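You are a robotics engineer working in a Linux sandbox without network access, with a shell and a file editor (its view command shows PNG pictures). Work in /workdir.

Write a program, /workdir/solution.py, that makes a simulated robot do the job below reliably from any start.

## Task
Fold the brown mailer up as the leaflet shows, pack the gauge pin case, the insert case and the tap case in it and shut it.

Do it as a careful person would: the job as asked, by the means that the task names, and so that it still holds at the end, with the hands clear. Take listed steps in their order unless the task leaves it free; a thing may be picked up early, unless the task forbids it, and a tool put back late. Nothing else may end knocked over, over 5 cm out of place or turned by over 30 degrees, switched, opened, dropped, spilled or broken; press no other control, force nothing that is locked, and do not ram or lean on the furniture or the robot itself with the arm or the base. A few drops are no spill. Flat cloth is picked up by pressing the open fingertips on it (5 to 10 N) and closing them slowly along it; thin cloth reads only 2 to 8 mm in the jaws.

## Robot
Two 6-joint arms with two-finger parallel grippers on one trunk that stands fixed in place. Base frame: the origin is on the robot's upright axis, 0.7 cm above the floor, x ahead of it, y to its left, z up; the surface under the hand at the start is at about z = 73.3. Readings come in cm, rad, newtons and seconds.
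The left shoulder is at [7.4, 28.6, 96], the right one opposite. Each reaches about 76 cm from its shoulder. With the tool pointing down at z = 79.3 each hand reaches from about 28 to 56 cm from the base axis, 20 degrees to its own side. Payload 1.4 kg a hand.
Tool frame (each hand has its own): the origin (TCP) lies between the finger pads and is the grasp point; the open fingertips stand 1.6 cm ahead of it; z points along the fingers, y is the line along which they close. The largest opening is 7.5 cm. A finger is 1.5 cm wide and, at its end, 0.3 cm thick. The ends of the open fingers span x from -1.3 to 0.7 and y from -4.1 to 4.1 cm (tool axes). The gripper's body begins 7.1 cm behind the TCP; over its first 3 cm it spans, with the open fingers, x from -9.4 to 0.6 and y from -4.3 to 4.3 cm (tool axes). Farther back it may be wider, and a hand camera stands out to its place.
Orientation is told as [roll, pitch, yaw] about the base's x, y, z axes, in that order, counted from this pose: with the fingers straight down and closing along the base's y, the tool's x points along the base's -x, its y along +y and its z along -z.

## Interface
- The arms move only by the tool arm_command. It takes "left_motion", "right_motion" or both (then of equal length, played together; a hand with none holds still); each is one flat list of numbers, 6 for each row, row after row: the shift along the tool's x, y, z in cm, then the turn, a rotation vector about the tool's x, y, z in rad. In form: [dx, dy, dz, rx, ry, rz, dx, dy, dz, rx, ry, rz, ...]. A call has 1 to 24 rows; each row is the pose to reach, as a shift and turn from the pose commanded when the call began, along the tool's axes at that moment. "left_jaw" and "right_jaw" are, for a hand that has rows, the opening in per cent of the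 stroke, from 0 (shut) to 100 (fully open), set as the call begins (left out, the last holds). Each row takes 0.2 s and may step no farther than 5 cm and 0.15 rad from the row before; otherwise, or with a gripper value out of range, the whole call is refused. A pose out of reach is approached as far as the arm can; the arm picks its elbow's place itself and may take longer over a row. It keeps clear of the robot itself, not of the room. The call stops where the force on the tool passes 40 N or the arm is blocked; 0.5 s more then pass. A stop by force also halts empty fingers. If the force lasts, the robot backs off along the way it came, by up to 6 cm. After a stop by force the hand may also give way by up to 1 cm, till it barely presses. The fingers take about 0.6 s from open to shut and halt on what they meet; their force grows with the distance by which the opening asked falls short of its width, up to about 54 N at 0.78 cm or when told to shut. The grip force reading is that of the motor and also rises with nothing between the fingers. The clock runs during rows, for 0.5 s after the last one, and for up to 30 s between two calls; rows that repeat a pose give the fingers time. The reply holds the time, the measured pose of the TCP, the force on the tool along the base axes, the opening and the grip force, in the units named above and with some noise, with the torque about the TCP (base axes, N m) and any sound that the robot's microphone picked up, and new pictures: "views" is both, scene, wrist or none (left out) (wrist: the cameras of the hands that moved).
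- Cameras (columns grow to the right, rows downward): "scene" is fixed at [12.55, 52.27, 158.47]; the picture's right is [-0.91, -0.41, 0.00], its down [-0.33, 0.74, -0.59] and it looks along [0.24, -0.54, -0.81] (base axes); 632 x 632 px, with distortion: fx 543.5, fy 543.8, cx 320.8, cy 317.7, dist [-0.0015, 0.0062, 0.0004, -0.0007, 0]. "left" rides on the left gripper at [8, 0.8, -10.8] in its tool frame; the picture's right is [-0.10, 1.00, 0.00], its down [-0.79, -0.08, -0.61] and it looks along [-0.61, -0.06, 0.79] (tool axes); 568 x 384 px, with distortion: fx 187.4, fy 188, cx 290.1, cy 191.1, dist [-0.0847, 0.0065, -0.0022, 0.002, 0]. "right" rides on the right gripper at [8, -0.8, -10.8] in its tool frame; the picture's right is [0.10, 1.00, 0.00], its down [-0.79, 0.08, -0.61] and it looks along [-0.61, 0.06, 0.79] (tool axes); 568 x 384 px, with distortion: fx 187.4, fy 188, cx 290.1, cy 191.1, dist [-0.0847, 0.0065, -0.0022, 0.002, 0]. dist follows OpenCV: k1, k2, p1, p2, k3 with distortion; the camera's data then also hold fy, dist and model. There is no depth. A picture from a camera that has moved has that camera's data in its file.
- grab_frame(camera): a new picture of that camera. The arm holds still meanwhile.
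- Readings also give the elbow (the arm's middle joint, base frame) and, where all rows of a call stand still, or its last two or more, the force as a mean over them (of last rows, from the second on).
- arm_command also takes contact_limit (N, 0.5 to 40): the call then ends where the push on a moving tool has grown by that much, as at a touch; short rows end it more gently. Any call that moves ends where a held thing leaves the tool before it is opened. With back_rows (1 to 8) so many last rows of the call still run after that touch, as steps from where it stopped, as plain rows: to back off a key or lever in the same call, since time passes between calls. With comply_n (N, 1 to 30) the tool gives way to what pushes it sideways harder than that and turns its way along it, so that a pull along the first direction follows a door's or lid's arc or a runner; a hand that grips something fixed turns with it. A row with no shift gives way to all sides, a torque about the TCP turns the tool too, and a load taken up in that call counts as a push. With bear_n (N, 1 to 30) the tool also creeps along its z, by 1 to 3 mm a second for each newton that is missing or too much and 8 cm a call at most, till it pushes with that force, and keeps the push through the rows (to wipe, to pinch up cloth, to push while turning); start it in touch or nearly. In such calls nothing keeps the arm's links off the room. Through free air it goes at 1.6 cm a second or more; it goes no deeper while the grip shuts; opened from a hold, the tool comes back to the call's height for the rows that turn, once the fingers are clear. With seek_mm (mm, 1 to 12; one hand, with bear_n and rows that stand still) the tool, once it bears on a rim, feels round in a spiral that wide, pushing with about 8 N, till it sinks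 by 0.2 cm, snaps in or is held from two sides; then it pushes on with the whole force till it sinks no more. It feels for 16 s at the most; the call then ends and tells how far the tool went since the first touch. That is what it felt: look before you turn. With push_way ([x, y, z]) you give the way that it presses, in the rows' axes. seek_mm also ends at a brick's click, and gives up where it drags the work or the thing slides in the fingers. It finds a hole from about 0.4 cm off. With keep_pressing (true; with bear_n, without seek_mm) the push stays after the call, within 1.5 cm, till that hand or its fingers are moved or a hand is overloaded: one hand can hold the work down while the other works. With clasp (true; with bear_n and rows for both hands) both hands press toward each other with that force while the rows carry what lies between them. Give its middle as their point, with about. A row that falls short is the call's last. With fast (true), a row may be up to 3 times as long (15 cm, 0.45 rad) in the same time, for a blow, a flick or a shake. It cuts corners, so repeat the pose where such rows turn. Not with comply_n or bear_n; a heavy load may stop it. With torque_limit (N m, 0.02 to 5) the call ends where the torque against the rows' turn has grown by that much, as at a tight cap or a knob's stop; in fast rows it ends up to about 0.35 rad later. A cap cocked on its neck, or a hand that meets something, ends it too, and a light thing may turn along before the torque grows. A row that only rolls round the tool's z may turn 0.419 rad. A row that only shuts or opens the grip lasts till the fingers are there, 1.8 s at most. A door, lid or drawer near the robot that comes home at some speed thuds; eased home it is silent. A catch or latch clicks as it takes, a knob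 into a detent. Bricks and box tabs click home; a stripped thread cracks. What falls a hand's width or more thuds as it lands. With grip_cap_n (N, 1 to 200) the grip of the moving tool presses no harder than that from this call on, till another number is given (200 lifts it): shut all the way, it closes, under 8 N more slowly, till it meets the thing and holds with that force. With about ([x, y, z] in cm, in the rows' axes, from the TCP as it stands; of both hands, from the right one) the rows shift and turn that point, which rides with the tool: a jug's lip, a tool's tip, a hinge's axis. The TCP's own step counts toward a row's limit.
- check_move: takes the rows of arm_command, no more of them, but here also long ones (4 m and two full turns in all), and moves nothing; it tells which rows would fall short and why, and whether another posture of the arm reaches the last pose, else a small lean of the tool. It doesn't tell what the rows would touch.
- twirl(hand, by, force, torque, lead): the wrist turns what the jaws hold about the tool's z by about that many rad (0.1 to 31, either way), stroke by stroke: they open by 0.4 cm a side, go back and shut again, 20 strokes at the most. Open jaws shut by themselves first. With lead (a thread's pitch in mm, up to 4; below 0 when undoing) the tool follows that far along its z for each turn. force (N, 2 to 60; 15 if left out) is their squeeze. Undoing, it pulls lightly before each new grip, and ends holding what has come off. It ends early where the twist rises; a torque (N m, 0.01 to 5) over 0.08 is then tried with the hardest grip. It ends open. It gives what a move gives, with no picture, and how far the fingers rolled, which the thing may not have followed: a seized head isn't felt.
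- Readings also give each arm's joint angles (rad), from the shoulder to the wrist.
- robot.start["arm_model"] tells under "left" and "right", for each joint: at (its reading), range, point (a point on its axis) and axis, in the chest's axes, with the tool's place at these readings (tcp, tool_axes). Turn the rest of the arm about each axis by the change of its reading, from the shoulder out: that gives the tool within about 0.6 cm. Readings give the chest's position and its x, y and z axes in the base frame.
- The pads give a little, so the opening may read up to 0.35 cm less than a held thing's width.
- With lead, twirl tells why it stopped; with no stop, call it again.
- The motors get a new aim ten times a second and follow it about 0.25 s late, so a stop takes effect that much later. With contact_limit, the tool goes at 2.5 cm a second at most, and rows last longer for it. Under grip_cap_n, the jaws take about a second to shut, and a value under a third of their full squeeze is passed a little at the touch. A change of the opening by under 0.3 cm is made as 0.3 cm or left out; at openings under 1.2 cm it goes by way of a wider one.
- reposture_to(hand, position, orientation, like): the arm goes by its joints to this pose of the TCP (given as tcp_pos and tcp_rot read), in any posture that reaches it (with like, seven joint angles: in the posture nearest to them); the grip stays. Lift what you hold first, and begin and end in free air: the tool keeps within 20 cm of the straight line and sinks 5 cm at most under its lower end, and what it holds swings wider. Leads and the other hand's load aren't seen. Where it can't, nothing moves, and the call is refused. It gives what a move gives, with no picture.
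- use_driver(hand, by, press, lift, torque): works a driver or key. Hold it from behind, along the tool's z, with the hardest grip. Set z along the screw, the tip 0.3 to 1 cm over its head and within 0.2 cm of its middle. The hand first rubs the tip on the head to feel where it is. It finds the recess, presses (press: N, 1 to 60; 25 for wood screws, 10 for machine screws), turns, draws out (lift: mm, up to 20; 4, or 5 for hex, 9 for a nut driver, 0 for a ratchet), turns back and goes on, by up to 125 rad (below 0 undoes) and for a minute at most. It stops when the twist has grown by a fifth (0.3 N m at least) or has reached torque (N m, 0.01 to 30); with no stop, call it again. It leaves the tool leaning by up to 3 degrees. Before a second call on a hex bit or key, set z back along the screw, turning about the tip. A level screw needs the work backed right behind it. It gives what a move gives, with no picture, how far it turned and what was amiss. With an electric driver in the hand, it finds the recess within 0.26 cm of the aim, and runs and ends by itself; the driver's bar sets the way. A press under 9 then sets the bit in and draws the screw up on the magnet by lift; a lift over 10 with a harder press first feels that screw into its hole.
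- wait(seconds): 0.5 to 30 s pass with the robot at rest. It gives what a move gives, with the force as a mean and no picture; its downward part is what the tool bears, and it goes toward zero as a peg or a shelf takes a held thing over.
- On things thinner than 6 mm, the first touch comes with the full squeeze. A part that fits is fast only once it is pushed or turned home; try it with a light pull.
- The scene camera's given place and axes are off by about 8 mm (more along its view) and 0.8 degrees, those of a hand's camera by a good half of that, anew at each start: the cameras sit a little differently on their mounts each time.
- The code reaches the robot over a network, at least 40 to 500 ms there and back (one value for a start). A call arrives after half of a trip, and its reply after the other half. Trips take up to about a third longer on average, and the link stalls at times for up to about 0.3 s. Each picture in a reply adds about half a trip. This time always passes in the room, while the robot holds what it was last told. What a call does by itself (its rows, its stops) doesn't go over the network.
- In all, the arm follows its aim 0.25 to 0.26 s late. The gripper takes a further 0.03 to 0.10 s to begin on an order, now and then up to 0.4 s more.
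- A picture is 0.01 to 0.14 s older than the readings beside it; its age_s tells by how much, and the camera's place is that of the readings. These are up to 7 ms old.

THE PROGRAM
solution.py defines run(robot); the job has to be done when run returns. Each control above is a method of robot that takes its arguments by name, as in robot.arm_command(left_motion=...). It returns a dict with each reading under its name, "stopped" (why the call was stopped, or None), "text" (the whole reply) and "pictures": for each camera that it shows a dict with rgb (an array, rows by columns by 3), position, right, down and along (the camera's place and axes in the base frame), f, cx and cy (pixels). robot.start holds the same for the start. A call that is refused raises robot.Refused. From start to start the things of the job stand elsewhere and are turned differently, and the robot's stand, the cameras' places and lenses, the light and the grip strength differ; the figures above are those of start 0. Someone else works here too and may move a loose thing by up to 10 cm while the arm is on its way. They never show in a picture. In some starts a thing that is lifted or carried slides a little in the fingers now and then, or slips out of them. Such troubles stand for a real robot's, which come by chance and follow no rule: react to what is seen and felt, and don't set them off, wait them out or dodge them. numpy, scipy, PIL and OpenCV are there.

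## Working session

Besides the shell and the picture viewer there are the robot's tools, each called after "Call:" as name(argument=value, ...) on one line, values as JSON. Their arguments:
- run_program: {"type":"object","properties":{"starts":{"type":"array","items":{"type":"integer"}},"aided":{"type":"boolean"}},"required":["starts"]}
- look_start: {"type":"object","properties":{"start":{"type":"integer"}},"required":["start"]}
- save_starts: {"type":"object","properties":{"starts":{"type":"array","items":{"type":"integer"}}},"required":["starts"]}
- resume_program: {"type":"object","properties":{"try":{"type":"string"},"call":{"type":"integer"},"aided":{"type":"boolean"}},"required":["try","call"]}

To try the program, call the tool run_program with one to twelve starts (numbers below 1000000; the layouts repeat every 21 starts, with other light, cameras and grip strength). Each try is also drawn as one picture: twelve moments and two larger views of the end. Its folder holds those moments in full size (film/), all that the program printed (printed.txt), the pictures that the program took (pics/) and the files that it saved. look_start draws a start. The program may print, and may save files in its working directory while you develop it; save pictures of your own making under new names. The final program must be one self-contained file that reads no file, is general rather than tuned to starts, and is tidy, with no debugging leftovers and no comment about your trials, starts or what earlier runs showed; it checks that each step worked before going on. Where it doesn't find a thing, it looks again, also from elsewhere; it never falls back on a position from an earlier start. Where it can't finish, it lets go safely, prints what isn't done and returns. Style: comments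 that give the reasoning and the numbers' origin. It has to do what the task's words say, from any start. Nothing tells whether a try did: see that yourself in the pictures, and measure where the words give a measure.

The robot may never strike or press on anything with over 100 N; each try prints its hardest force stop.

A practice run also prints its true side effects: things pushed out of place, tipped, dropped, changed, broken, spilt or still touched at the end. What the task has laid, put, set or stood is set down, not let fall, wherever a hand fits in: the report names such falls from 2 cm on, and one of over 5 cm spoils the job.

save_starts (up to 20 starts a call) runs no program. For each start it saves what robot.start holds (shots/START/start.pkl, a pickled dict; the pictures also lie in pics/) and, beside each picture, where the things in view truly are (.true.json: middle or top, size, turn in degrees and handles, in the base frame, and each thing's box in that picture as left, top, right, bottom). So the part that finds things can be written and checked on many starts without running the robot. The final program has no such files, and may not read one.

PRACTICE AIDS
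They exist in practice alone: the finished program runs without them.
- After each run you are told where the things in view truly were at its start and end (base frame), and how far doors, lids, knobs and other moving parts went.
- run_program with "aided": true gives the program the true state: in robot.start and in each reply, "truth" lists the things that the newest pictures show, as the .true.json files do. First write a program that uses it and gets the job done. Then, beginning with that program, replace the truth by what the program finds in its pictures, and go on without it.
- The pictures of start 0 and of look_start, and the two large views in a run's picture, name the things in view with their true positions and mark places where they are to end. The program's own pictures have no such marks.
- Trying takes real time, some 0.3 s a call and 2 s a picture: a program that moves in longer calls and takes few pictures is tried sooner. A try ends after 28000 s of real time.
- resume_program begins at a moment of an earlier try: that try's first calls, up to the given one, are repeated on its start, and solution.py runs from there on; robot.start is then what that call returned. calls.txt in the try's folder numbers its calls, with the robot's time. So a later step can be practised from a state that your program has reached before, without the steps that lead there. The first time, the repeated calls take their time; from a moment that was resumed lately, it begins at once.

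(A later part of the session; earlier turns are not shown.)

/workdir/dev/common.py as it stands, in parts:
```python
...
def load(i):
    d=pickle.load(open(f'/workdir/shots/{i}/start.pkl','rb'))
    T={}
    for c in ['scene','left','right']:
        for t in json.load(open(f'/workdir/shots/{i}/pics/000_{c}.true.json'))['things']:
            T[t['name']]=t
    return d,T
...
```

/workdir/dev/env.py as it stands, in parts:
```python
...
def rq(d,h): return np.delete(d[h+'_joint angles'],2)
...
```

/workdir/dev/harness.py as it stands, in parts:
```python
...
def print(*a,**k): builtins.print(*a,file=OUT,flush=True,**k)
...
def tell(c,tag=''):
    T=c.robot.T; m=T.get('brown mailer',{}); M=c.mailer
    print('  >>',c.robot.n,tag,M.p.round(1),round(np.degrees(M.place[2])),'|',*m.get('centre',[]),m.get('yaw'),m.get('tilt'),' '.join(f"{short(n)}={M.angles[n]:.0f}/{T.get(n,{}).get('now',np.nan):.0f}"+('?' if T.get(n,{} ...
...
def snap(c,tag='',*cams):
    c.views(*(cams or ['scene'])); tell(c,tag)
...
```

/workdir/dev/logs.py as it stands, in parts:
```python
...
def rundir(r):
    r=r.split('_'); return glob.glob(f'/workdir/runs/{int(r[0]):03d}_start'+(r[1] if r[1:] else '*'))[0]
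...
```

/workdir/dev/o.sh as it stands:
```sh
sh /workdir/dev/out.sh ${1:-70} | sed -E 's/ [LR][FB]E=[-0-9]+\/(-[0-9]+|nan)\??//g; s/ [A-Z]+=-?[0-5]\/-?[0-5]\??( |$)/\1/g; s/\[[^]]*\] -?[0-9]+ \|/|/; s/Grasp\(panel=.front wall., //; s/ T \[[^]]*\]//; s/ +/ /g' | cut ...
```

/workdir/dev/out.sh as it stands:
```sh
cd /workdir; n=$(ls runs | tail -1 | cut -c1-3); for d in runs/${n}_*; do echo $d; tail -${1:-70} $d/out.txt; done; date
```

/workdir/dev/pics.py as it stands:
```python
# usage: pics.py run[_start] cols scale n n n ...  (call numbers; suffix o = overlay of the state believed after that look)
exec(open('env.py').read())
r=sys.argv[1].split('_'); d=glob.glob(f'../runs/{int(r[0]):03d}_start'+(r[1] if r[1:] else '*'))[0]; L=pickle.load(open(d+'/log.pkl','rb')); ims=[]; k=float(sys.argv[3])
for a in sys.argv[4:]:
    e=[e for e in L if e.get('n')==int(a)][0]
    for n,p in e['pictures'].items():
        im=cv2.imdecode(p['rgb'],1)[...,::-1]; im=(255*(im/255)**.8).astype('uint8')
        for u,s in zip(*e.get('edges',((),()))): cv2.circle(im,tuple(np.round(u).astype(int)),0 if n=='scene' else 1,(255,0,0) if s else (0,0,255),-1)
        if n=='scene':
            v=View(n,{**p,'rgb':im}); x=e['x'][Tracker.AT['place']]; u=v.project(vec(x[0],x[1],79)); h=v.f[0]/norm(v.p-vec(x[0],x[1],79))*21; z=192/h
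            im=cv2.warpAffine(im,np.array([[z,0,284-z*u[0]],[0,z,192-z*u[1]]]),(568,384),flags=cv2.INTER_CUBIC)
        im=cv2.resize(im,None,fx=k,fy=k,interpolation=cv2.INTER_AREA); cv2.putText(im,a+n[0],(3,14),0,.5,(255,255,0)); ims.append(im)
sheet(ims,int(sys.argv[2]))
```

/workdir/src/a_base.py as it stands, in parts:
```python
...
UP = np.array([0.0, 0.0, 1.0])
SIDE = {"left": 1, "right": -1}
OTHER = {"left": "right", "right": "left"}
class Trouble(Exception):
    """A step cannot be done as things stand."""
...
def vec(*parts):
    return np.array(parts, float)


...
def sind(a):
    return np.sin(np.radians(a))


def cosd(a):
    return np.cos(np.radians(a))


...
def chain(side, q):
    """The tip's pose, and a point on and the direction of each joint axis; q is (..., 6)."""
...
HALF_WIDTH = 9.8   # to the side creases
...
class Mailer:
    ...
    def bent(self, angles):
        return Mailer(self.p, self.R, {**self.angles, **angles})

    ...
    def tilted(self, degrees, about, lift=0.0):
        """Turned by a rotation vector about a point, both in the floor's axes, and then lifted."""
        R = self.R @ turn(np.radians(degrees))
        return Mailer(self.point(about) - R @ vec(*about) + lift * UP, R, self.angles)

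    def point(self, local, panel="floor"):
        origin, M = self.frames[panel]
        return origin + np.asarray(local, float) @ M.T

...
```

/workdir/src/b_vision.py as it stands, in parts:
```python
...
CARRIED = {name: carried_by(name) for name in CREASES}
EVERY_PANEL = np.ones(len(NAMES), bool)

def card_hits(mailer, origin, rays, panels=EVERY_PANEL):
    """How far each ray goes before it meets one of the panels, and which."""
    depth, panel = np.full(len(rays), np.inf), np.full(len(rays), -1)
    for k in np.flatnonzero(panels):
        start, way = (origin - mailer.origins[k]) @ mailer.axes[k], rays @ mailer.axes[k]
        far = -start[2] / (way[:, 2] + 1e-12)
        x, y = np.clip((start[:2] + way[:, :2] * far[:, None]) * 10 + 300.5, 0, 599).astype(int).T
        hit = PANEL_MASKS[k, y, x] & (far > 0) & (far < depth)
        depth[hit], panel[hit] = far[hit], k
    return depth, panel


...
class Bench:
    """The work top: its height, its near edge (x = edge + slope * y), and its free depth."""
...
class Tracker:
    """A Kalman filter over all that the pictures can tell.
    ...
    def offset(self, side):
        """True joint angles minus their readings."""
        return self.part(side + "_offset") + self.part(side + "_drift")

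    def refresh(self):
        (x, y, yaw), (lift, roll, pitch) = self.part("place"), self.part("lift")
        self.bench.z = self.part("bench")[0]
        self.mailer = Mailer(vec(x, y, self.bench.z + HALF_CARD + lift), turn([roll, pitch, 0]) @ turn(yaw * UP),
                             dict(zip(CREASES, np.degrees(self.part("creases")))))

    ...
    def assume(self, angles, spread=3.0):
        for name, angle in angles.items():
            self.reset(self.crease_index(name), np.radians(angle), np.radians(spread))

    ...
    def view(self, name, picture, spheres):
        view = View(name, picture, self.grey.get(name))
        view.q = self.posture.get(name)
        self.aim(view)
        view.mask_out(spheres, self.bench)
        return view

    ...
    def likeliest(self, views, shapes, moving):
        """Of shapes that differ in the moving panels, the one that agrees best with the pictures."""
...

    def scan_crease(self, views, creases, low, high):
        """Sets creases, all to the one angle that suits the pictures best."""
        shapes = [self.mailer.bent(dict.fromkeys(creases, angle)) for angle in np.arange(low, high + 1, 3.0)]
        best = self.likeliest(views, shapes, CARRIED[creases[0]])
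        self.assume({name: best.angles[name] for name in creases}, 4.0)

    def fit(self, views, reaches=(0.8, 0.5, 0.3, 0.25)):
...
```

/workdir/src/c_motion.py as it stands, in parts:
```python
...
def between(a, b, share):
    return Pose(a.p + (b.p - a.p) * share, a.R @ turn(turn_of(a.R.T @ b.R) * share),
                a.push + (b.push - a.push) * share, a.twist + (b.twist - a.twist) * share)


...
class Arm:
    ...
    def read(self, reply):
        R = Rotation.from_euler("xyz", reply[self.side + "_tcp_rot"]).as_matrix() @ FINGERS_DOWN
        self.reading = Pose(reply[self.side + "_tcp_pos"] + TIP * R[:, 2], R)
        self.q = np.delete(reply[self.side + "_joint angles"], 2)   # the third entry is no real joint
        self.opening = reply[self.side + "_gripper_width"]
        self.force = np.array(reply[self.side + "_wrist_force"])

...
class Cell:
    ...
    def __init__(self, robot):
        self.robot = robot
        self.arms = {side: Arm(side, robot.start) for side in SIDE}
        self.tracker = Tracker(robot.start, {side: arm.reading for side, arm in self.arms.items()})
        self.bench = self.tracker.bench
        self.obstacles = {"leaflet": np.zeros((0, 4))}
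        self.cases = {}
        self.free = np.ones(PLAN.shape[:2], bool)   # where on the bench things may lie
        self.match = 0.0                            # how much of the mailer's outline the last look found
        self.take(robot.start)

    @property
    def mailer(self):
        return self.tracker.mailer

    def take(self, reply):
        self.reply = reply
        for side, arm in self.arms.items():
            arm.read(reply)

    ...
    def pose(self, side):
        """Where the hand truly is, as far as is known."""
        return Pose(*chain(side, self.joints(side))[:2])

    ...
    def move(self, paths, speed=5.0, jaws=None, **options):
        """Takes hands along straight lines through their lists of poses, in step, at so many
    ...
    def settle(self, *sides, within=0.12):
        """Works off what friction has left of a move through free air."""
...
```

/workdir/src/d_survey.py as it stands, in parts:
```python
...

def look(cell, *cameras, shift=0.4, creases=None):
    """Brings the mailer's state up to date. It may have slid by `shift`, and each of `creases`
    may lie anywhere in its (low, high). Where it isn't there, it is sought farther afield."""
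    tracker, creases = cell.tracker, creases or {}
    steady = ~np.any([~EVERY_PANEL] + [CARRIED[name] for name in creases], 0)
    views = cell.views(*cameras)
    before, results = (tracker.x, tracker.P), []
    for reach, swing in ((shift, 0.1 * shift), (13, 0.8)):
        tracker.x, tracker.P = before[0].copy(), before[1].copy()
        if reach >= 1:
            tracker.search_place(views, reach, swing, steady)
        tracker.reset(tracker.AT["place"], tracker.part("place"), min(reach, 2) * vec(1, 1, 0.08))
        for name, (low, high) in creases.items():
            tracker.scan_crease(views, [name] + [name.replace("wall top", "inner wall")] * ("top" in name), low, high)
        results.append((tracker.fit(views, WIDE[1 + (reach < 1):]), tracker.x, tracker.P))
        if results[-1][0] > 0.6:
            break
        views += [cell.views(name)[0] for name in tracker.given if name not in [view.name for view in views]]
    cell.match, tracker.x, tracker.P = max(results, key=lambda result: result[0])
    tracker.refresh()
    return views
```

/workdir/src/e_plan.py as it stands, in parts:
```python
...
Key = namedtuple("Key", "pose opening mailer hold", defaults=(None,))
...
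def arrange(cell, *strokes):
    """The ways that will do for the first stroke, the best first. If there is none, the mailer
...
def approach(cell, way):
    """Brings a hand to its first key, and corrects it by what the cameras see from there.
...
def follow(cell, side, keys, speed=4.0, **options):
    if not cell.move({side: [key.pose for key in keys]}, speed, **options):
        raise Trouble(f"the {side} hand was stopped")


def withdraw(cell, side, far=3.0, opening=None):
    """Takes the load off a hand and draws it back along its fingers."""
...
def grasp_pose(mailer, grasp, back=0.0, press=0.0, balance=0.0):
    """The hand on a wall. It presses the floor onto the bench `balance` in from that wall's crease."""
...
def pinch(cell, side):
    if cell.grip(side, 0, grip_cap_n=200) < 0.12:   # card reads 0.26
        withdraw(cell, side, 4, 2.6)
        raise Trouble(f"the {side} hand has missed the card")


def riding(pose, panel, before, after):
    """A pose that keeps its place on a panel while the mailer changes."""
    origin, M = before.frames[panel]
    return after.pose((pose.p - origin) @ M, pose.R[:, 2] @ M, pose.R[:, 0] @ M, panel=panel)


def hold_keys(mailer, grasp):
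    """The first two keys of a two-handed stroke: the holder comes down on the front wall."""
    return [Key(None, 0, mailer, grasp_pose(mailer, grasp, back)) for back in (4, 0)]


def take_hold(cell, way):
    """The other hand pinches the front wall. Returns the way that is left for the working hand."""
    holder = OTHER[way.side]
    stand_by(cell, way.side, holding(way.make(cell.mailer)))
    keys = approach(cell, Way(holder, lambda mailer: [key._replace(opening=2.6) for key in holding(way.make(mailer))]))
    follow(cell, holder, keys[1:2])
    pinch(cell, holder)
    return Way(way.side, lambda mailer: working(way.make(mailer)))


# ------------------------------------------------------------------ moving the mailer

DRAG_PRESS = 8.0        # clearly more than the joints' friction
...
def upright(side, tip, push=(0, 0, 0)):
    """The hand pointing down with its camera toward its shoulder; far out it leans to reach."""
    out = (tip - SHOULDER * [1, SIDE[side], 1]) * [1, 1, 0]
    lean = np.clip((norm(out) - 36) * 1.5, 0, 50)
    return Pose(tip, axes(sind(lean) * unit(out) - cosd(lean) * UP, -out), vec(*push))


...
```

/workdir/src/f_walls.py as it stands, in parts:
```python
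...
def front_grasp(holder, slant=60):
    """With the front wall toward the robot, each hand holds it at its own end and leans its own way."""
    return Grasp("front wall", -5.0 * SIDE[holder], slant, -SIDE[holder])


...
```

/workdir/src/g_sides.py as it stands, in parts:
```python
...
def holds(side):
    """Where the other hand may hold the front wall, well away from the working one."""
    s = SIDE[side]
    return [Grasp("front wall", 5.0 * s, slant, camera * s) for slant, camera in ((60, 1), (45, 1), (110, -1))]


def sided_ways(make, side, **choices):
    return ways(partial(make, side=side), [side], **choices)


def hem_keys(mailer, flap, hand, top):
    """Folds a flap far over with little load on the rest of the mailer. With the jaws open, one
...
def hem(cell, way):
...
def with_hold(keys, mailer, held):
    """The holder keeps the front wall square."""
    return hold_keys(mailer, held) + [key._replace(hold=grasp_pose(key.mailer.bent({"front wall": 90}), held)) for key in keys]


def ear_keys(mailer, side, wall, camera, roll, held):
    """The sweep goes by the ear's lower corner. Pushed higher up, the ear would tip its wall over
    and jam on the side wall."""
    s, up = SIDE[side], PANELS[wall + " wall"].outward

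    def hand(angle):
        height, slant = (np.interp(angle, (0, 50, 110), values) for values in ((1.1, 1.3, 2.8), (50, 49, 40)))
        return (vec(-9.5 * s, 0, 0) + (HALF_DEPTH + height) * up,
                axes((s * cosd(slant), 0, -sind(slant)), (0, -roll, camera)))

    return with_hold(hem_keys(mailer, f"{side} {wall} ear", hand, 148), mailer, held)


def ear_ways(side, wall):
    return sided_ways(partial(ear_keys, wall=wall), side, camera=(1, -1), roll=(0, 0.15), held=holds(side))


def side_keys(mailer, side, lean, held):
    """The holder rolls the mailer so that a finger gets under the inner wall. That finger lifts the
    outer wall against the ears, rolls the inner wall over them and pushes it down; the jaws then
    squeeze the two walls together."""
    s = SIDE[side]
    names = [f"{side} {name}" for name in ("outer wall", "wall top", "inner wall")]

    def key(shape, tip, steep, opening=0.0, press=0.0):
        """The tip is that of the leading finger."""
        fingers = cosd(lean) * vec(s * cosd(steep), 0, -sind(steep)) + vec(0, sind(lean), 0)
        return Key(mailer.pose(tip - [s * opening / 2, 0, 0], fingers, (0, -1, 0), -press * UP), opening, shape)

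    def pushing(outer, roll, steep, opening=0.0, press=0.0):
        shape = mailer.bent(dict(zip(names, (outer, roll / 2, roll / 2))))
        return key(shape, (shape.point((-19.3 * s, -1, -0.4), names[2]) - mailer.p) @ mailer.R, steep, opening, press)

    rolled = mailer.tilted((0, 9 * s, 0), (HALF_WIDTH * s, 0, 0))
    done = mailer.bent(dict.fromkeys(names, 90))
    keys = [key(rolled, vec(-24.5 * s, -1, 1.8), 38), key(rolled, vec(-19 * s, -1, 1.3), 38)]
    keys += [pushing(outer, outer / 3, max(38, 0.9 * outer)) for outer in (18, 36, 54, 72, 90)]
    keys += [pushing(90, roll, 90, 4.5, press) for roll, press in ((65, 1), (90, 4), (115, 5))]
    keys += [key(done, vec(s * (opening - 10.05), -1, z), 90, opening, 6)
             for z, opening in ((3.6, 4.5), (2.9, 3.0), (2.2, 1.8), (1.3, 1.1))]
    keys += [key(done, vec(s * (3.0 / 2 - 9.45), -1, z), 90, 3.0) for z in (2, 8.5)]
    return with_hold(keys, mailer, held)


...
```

```bash
cd /workdir/src
python3 - <<'E'
import re
def sub(f,a,b):
    s=open(f).read(); assert s.count(a)==1,(f,a,s.count(a)); open(f,'w').write(s.replace(a,b))
# clicks
sub('c_motion.py','''        self.match = 0.0                            # how much of the mailer's outline the last look found
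''','''        self.match = 0.0                            # how much of the mailer's outline the last look found
        self.clicks = 0
''')
sub('c_motion.py','''        self.reply = reply
''','''        self.reply = reply
        self.clicks += "click" in reply["text"]
''')
# scanning alternatives
sub('b_vision.py','''    def scan_crease(self, views, creases, low, high):
        """Sets creases, all to the one angle that suits the pictures best."""
        shapes = [self.mailer.bent(dict.fromkeys(creases, angle)) for angle in np.arange(low, high + 1, 3.0)]
        best = self.likeliest(views, shapes, CARRIED[creases[0]])
        self.assume({name: best.angles[name] for name in creases}, 4.0)
''','''    def choose(self, views, folds):
        """Of several settings of the same creases, takes the one that suits the pictures best."""
        best = self.likeliest(views, [self.mailer.bent(fold) for fold in folds], swinging(folds[0]))
        self.assume({name: best.angles[name] for name in folds[0]}, 4.0)
''')
sub('b_vision.py','''def card_hits(''','''def swinging(creases):
    return np.any([~EVERY_PANEL] + [CARRIED[name] for name in creases], 0)


def card_hits(''')
sub('d_survey.py','''def look(cell, *cameras, shift=0.4, creases=None):
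    """Brings the mailer's state up to date. It may have slid by `shift`, and each of `creases`
    may lie anywhere in its (low, high). Where it isn't there, it is sought farther afield."""
    tracker, creases = cell.tracker, creases or {}
    steady = ~np.any([~EVERY_PANEL] + [CARRIED[name] for name in creases], 0)
    views = cell.views(*cameras)
''','''def anywhere(crease, low, high):
    return [{crease: angle} for angle in np.arange(low, high + 1, 3.0)]


def look(cell, *doubts, shift=0.4):
    """Brings the mailer's state up to date. It may have slid by `shift`, and each doubt lists the
    settings that some creases may have. Where it isn't there, it is sought farther afield."""
    tracker, views = cell.tracker, cell.views()
    steady = ~swinging(name for folds in doubts for name in folds[0])
''')
sub('d_survey.py','''        for name, (low, high) in creases.items():
            tracker.scan_crease(views, [name] + [name.replace("wall top", "inner wall")] * ("top" in name), low, high)
''','''        for folds in doubts:
            tracker.choose(views, folds)
''')
sub('d_survey.py','''        views += [cell.views(name)[0] for name in tracker.given if name not in [view.name for view in views]]
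''','')
s=open('f_walls.py').read()
s=re.sub(r'look\(cell, shift=2, creases=\{("[a-z ]+"): \((.*)\)\}\)',r'look(cell, anywhere(\1, \2), shift=2)',s)
s=re.sub(r'def front_grasp.*?\n\n\n','',s,flags=re.S)
open('f_walls.py','w').write(s)
sub('e_plan.py','''    """The first two keys of a two-handed stroke: the holder comes down on the front wall."""
    return [Key(None, 0, mailer, grasp_pose(mailer, grasp, back)) for back in (4, 0)]
''','''    """The first keys of a two-handed stroke: the holder comes down on the front wall and sets it upright."""
    return [Key(None, 0, shape, grasp_pose(shape, grasp, back))
            for shape, back in ((mailer, 4), (mailer, 0), (squared(mailer), 0))]
''')
sub('e_plan.py','''def hold_keys(''','''def squared(mailer):
    return mailer.bent({"front wall": 90})


def hold_keys(''')
sub('e_plan.py','''    pinch(cell, holder)
''','''    pinch(cell, holder)
    follow(cell, holder, keys[2:3])
    cell.settle(holder, within=0.2)
    cell.tracker.assume({"front wall": 90}, 1.5)
    look(cell, shift=1.5)
''')
s=open('g_sides.py').read()
s=s[:s.index('def side_keys')]
s=s.replace('''    """The holder keeps the front wall square."""
    return hold_keys(mailer, held) + [key._replace(hold=grasp_pose(key.mailer.bent({"front wall": 90}), held)) for key in keys]''','''    return hold_keys(mailer, held) + [key._replace(hold=grasp_pose(squared(key.mailer), held)) for key in keys]''')
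s=s.replace('hem_keys(mailer, f"{side} {wall} ear", hand, 148)','hem_keys(squared(mailer), f"{side} {wall} ear", hand, 148)')
s+='''def side_fold(side, outer, top, inner):
    return {side + " outer wall": outer, side + " wall top": top, side + " inner wall": inner}


LOCKED = (89.6, 78.5, 101)   # the tabs bottom out before the wall's top is level


def side_keys(mailer, side, lean, held):
    """The holder rolls the mailer so that a finger gets under the inner wall. That finger lifts the
    outer wall against the ears, rolls the inner wall over them and pushes it down. The tabs then
    ride on the floor; the jaws clamp both walls and roll inward, which shears the inner one home."""
    s = SIDE[side]

    def key(shape, tip, steep, opening=0.0, press=0.0, torque=0.0, finger=1):
        """The tip is that of the leading finger (1) or of the trailing one (-1)."""
        fingers = cosd(lean) * vec(s * cosd(steep), 0, -sind(steep)) + vec(0, sind(lean), 0)
        middle = tip - finger * opening / 2 * vec(s * sind(steep), 0, cosd(steep))
        return Key(mailer.pose(middle, fingers, (0, -1, 0), -press * UP, (0, s * torque, 0)), opening, shape)

    def pushing(fold, wall, along, *hand, **more):
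        shape = mailer.bent(fold)
        return key(shape, (shape.point((-along * s, -1, -0.4), side + wall) - mailer.p) @ mailer.R, *hand, **more)

    if mailer.angles[side + " inner wall"] < 25:
        flat = mailer.angles[side + " outer wall"] < 12
        rolled = mailer.tilted((0, 9 * s * flat, 0), (HALF_WIDTH * s, 0, 0))
        keys = [key(rolled, vec(-24.5 * s, -1, 1.8), 38), key(rolled, vec(-19 * s, -1, 1.3), 38)]
        keys += [pushing(side_fold(side, outer, outer / 6, outer / 6), " inner wall", 19.3, max(38, 0.9 * outer))
                 for outer in (18, 36, 54, 72, 90)]
        keys += [pushing(side_fold(side, 90, roll, roll), " inner wall", 19.3, 90, 4.5, press)
                 for roll, press in ((32, 1), (45, 4), (57, 4))]
    else:
        # A wall that has sprung open again is pushed up by the trailing finger.
        start = mailer.angles[side + " outer wall"]
        keys = [pushing({side + " outer wall": outer}, " outer wall", 14.3, 45, 5.5, finger=-1)
                for outer in np.linspace(max(start - 20, 15), 90, 4)]
        keys[0] = keys[0]._replace(mailer=mailer)
        keys += [pushing(side_fold(side, 90, 60, 65), " outer wall", 13.8, 70, 5.5, 2, finger=-1)]
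    done = mailer.bent(side_fold(side, *LOCKED))
    keys += [key(done, vec(-10.05 * s, -1, z), 90, opening, press, finger=-1)
             for z, opening, press in ((3.2, 4.5, 3), (2.8, 3.0, 2), (3.3, 1.6, 0))]
    # Three layers are 0.9 thick; asked for 0.75, the jaws press with some 30 N.
    keys += [key(done, vec(-9.85 * s, -1, 3.3), steep, 0.75, press, torque, finger=-1)
             for steep, press, torque in ((90, 0, 0), (103, 14, 110))]
    keys += [key(done, vec(-10.95 * s, -1, z), 90, 3.0, finger=-1) for z in (3.3, 8.5)]
    return with_hold(keys, mailer, held)


def side_ways(side):
    return sided_ways(side_keys, side, lean=(25, 35), held=holds(side))


def later_strokes():
    return [options for side in SIDE for options in (ear_ways(side, "front"), ear_ways(side, "back"), side_ways(side))]


def let_go(cell, side):
    withdraw(cell, side, 4, 2.6)


def fold_ear(cell, side, wall):
    way = arrange(cell, ear_ways(side, wall), *later_strokes())[0]; print('  ear',side,way.make.keywords)
    hem(cell, take_hold(cell, way))
    let_go(cell, OTHER[side])
    cell.tracker.assume({name: min(cell.mailer.angles[name], 87) for name in ("front wall", "back wall")}, 4)
    look(cell, anywhere(f"{side} {wall} ear", -20, 120), shift=1.5); tell(cell,f'{cell.match:.2f}')


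def work_jaws(cell, side, keys, speed=3.0):
    """Follows keys with their openings. The robot stops when card slips in the jaws; here it is meant to."""
    for opening, run in itertools.groupby(keys, lambda key: key.opening):
        path = [key.pose for key in run]
        for attempt in range(4):
            if cell.move({side: path + path[-1:] * 2}, speed, {side: opening}, grip_cap_n=200):
                break
            if "left the tool" not in cell.reply["text"]:
                raise Trouble(f"the {side} hand was stopped")
            path = path[-1:]
        hand(cell,side); snap(cell,f'grip {cell.reply[side+"_grasp_force"]}',side)


def fold_side(cell, side):
    way = arrange(cell, side_ways(side))[0]; print('  side',side,way.make.keywords)
    holder, clicks = OTHER[side], cell.clicks
    keys = approach(cell, take_hold(cell, way))
    level = cell.arms[holder].goal
    cell.move({holder: [riding(level, "floor", cell.mailer, keys[0].mailer)]})
    cell.settle(holder, within=0.2)
    follow(cell, side, keys[1:2])
    cell.move({side: [keys[2].pose], holder: [level]}, 4)
    cell.tracker.assume(side_fold(side, *LOCKED), 1)
    work_jaws(cell, side, keys[3:-5])
    loose, clamped, rolled = keys[-5:-2]
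    for effort in (1.0, 1.3, 1.6):
        harder = rolled._replace(pose=between(clamped.pose, rolled.pose, effort))
        work_jaws(cell, side, [loose, *[clamped] * 5, *[harder] * 4, clamped])
        if cell.clicks > clicks:
            break
    work_jaws(cell, side, keys[-2:-1] * 2 + keys[-1:])
    let_go(cell, holder)
    cell.tracker.assume({"front wall": 89.5, "back wall": 88.5}, 1)
    sprung = [side_fold(side, outer, 0.6 * roll, roll) for outer in range(0, 61, 6) for roll in (0, 20, 45, 65)]
    look(cell, *[sprung + [side_fold(side, *LOCKED)]] * (cell.clicks == clicks), shift=1.5); tell(cell,f'{cell.match:.2f}')
'''
open('g_sides.py','w').write(s)
sub('../dev/dry.py',"scan_crease","choose")
E
cd ../dev; python3 mk.py x8.py 32_3 332; python3 dry.py 3; tail -3 ../tmp/out.txt | cut -c1-200
```

```text
  >> 454 0.82 [47.  -3.9 74.1] -86 | None None FW=90/nan? BW=89/nan? RFE=86/nan? RBE=89/nan? ROW=90/nan? RWT=79/nan? RIW=101/nan? LFE=86/nan? LBE=88/nan? LOW=89/nan? LWT=78/nan? LIW=101/nan?
== MARK 454 side t 157.29999999999998 cpu 8
== MARK 454 end t 157.29999999999998 cpu 8
```

Call:
resume_program(try="032_start3", call=332, aided=true)

```text
start 3: the program ran to its end; ended at 699 s after 101 calls; force stops 1, the hardest at 40 N; side effects: lot mailer front is still touched; lot mailer right inner is still touched; picture: runs/042_start3/film.png
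truly, at the start (base frame, cm): brown mailer middle [42.0, 0.8, 74.2], turned -110.0 degrees; gauge pin case middle [44.8, -24.6, 74.9], turned -126.0 degrees; brown mailer inside top [42.4, 0.6, 74.4], turned -110.0 degrees; insert case middle [55.7, 45.8, 74.9], turned -39.0 degrees; tap case middle [61.0, -29.6, 74.9], turned -155.0 degrees; brown mailer front wall middle [34.2, 3.6, 74.2], turned to 0.0 degrees (shut 90.0, open 0.0); brown mailer left front ear middle [38.4, 14.7, 74.2], turned to -0.0 degrees (shut 90.0, open 0.0); brown mailer right front ear middle [30.3, -7.6, 74.2], turned to -0.0 degrees (shut 90.0, open 0.0); brown mailer left outer wall middle [46.4, 12.8, 74.2], turned to -0.0 degrees (shut 90.0, open 0.0); brown mailer left wall top middle [47.5, 15.8, 74.2], turned to 0.0 degrees (shut 90.0, open 0.0); brown mailer right outer wall middle [37.7, -11.2, 74.2], turned to -0.0 degrees (shut 90.0, open 0.0); brown mailer left inner wall middle [48.6, 18.8, 74.2], turned to 0.0 degrees (shut 90.0, open 0.0); brown mailer right wall top middle [36.6, -14.3, 74.2], turned to 0.0 degrees (shut 90.0, open 0.0); brown mailer back wall middle [49.8, -2.1, 74.2], turned to -0.0 degrees (shut 90.0, open 0.0); brown mailer right inner wall middle [35.5, -17.2, 74.2], turned to 0.0 degrees (shut 90.0, open 0.0); brown mailer left back ear middle [53.7, 9.1, 74.2], turned to 0.0 degrees (shut 90.0, open 0.0)
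truly, at the end (base frame, cm): brown mailer middle [47.7, -3.3, 74.2], turned -85.0 degrees; gauge pin case middle [46.3, -30.6, 74.9], turned -167.0 degrees; brown mailer inside top [48.1, -3.3, 74.4], turned -85.0 degrees; insert case middle [55.7, 45.8, 74.9], turned -39.0 degrees; tap case middle [57.7, -27.4, 74.9], turned -129.0 degrees; brown mailer right wall top middle [48.6, -12.9, 80.4], turned to 22.7 degrees (shut 90.0, open 0.0); brown mailer right outer wall middle [48.6, -13.1, 77.2], turned to 90.6 degrees (shut 90.0, open 0.0); brown mailer right inner wall middle [48.5, -11.2, 83.0], turned to 11.0 degrees (shut 90.0, open 0.0); brown mailer right front ear middle [45.6, -12.9, 77.0], turned to 94.6 degrees (shut 90.0, open 0.0); brown mailer left inner wall middle [46.9, 5.8, 77.4], turned to 105.6 degrees (shut 90.0, open 0.0); brown mailer left wall top middle [46.9, 6.2, 80.1], turned to 73.4 degrees (shut 90.0, open 0.0); brown mailer left outer wall middle [46.8, 6.5, 77.2], turned to 89.8 degrees (shut 90.0, open 0.0); brown mailer front wall middle [42.4, -3.8, 77.1], turned to 89.9 degrees (shut 90.0, open 0.0); brown mailer right back ear middle [51.7, -12.3, 77.1], turned to 95.0 degrees (shut 90.0, open 0.0); brown mailer right lid wing middle [54.6, -13.6, 85.3], turned to -4.0 degrees (shut 90.0, open 0.0); brown mailer back wall middle [53.2, -2.8, 77.1], turned to 88.2 degrees (shut 90.0, open 0.0)
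truly, parts that move: brown mailer front wall turns from 90 (shut) to 0 (open) degrees: 0 at the start, 0 to 91.5 on the way, 89.9 at the end; brown mailer left front ear turns from 90 (shut) to 0 (open) degrees: -0 at the start, -0 to 90 on the way, 90 at the end; brown mailer right front ear turns from 90 (shut) to 0 (open) degrees: -0 at the start, -0 to 94.6 on the way, 94.6 at the end; brown mailer left outer wall turns from 90 (shut) to 0 (open) degrees: -0 at the start, -0 to 90.4 on the way, 89.8 at the end; brown mailer left wall top turns from 90 (shut) to 0 (open) degrees: 0 at the start, 0 to 88 on the way, 73.4 at the end; brown mailer right outer wall turns from 90 (shut) to 0 (open) degrees: -0 at the start, -0 to 90.6 on the way, 90.6 at the end; brown mailer left inner wall turns from 90 (shut) to 0 (open) degrees: 0 at the start, 0 to 107.9 on the way, 105.6 at the end; brown mailer right wall top turns from 90 (shut) to 0 (open) degrees: 0 at the start, -0.1 to 22.8 on the way, 22.7 at the end
```

```bash
cd /workdir/dev; sh o.sh 70 | sed -E 's/ [LR][FB]E=[-0-9]+\/[-0-9]+\??//g' | cut -c1-170
```

```text
runs/042_start3
 side left {'side': 'left', 'lean': 25, 'held': along=5.0, slant=45, camera=1)}
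 374 l at [-9.8 -1.1 9.3] err [-1.3 -0.1 0. ] [-1. 2. -0.] F [-6. -5. 0.] w 0.0
 >> 375 grip 39.1 | 48.2 -3.6 74.3 -85.0 0 FW=90/90 BW=81/82 LOW=90/89 LWT=78/5 LIW=101/4
 376 l at [-7.9 -0.2 3.6] err [-0.1 0.8 0.4] [ 1. 0. -0.] F [-2. -3. 3.] w 4.45
 >> 377 grip 0.2 | 48.2 -3.7 74.2 -86.0 0 FW=90/90 BW=81/83 LOW=90/90 LWT=78/81 LIW=101/47
 378 l at [-8.6 -0.1 3.4] err [-0.1 0.9 0.6] [ 1. -0. -1.] F [6. 4. 1.] w 2.96
 >> 379 grip 0.2 | 48.2 -3.8 74.2 -86.0 0 FW=90/90 BW=81/84 LOW=90/90 LWT=78/88 LIW=101/57
 !! 380 stopped in row 5 (left hand): the held thing left the tool; the commanded pose is now the measured one
 381 l at [-9.7 -0.9 3.9] err [-0.4 0.1 0.6] [ 0. -0. -0.] F [ 4. 7. -2.] w 1.62
 >> 382 grip 0.8 | 47.7 -3.1 74.3 -85.0 0 FW=90/91 BW=81/84 LOW=90/89 LWT=78/69 LIW=101/98
 !! 383 None heard: click, click
 384 l at [-10.1 -0.6 3.8] err [-0.6 0.4 0.5] [ 1. -0. 1.] F [ 6. 5. -2.] w 0.9
 >> 385 grip 15.9 | 47.7 -3.2 74.2 -85.0 0 FW=90/91 BW=81/88 LOW=90/90 LWT=78/72 LIW=101/108
 386 l at [-11.2 -2.1 8.1] err [-1.8 -1.1 -0.4] [-2. 2. 0.] F [ 1. -1. -4.] w 3.0
 >> 387 grip 0.0 | 47.6 -3.1 74.3 -85.0 0 FW=90/91 BW=81/88 LOW=90/90 LWT=78/72 LIW=101/107
 >> 393 0.87 | 47.6 -3.3 74.2 -85.0 0 FW=90/91 BW=87/88? LOW=89/90 LWT=78/72 LIW=101/107
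== MARK 393 side t 645.6 cpu 2
 side right {'side': 'right', 'lean': 25, 'held': along=-5.0, slant=45, camera=-1)}
 431 r at [ 9.6 -1.3 6.8] err [ 1.2 -0.3 -2.4] [-1. -5. -1.] F [ 4. -6. 1.] w 0.0
 >> 432 grip 39.5 | 47.7 -3.6 74.3 -85.0 1 FW=90/90 BW=87/88 ROW=90/90 RWT=78/8 RIW=101/6 LOW=89/90 LWT=78/73 LIW=101/106
 !! 433 stopped in row 14 (right hand): the force on the tool passed its limit at 40 N (the readings are from after the stop); the commanded pose is now the measured one
 File "solution.py", line 1875, in main
 if c.mailer.angles[f'{side} inner wall']<70: fold_side(c,side); mark(c,'side')
 File "solution.py", line 1798, in fold_side
 work_jaws(cell, side, keys[3:-5])
 File "solution.py", line 1783, in work_jaws
 raise Trouble(f"the {side} hand was stopped")
<run_path>.Trouble: the right hand was stopped
Mon Jan 4 03:01:24 UTC 2027
```

```bash
cd /workdir/dev; cat > st.py <<'E'
# st.py run from to hand : readings in the mailer's believed frame
exec(open('logs.py').read())
L=pickle.load(open(rundir(sys.argv[1])+'/log.pkl','rb')); h=sys.argv[4]; t=Tracker.__new__(Tracker); t.bench=Bench()
t.x=[e for e in L if 'x' in e][0]['x']; t.refresh()
for e in L[1:]:
    if 'x' in e: t.x=e['x']; t.refresh()
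    if int(sys.argv[2])<=e['n']<=int(sys.argv[3]):
        if 'x' in e: print(e['n'],*e['pictures'],end='; '); continue
        M=t.mailer; c=chain(h,rq(e,h)+t.offset(h)); print(e['n'],e['time_s'],((c.p-M.p)@M.R).round(1),(c.R[:,2]@M.R).round(2),'F',(e[h+'_wrist_force']@M.R).round(),'T',(e[h+'_torque']@M.R*100).round(),e[h+'_gripper_width'],rq(e,h))
E
python3 st.py 42 414 433 right; python3 pics.py 42_3 2 1 375 432
```

```text
414 scene; 415 676.8 [24.5 -1.2  3.8] [-0.73  0.4  -0.55] F [-4. -5.  2.] T [ -5. -11.  -0.] 0.0 [-0.32  0.89  1.64  0.47  0.57 -0.09]
416 678.0 [24.1 -1.   1.8] [-0.76  0.41 -0.51] F [-3. -4.  7.] T [-5. -7.  2.] 0.0 [-0.32  0.96  1.63  0.39  0.52 -0.08]
417 left; 418 right; 419 scene; 420 679.0 [24.  -1.2  1.7] [-0.75  0.42 -0.51] F [-4. -4.  4.] T [-1. 11.  0.] 0.0 [-0.32  0.96  1.63  0.38  0.52 -0.07]
421 680.0 [24.  -0.9  1.7] [-0.71  0.41 -0.57] F [2. 4. 0.] T [-3. 12. -3.] 0.0 [-0.3   0.92  1.64  0.38  0.6  -0.1 ]
422 681.0 [24.2 -0.9  1.7] [-0.71  0.42 -0.57] F [-2. -1.  4.] T [-1. -4. -5.] 0.0 [-0.3   0.92  1.65  0.38  0.6  -0.09]
423 681.9 [24.5 -1.3  1.7] [-0.71  0.42 -0.56] F [-0.  0.  3.] T [ 0. -5. -5.] 0.0 [-0.32  0.92  1.66  0.38  0.59 -0.08]
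424 682.9 [24.3 -1.3  1.6] [-0.71  0.41 -0.56] F [-4. -4.  4.] T [ 3. -1. -1.] 0.0 [-0.31  0.93  1.66  0.38  0.59 -0.08]
425 684.0 [24.2 -1.3  1.6] [-0.72  0.42 -0.56] F [-3. -4.  4.] T [ 3.  3. -3.] 0.0 [-0.31  0.93  1.66  0.38  0.59 -0.08]
426 685.0 [24.2 -1.3  1.6] [-0.72  0.42 -0.56] F [-3. -3.  4.] T [ 2. -2. -8.] 0.0 [-0.31  0.93  1.66  0.38  0.59 -0.09]
427 686.0 [24.2 -1.3  1.6] [-0.72  0.42 -0.56] F [-4. -4.  4.] T [-0.  5. -2.] 0.0 [-0.31  0.93  1.66  0.38  0.59 -0.09]
428 687.9 [20.3 -0.7  0.3] [-0.67  0.43 -0.6 ] F [ 9.  2. -0.] T [-7.  4. 14.] 0.0 [-0.2   0.88  1.81  0.1   0.68  0.09]
429 689.1 [19.7 -1.   1.1] [-0.67  0.42 -0.61] F [ 3.  5. -5.] T [15.  4.  5.] 0.0 [-0.19  0.84  1.82  0.13  0.69  0.1 ]
430 694.5 [10.  -1.3  6.9] [-0.15  0.41 -0.9 ] F [ 2. -7.  0.] T [ 3. 10.  7.] 0.0 [0.32 0.53 1.82 0.34 1.49 0.29]
431 695.8 [ 9.7 -1.3  6.9] [-0.06  0.4  -0.91] F [ 4. -6.  1.] T [8. 9. 8.] 0.0 [0.37 0.55 1.77 0.4  1.61 0.31]
432 right; 433 699.2 [12.4 -0.4  5.4] [ 0.18  0.42 -0.89] F [ 1.  3. -2.] T [ 8.  7. -4.] 4.51 [0.41 0.62 1.72 0.41 1.86 0.29]
```

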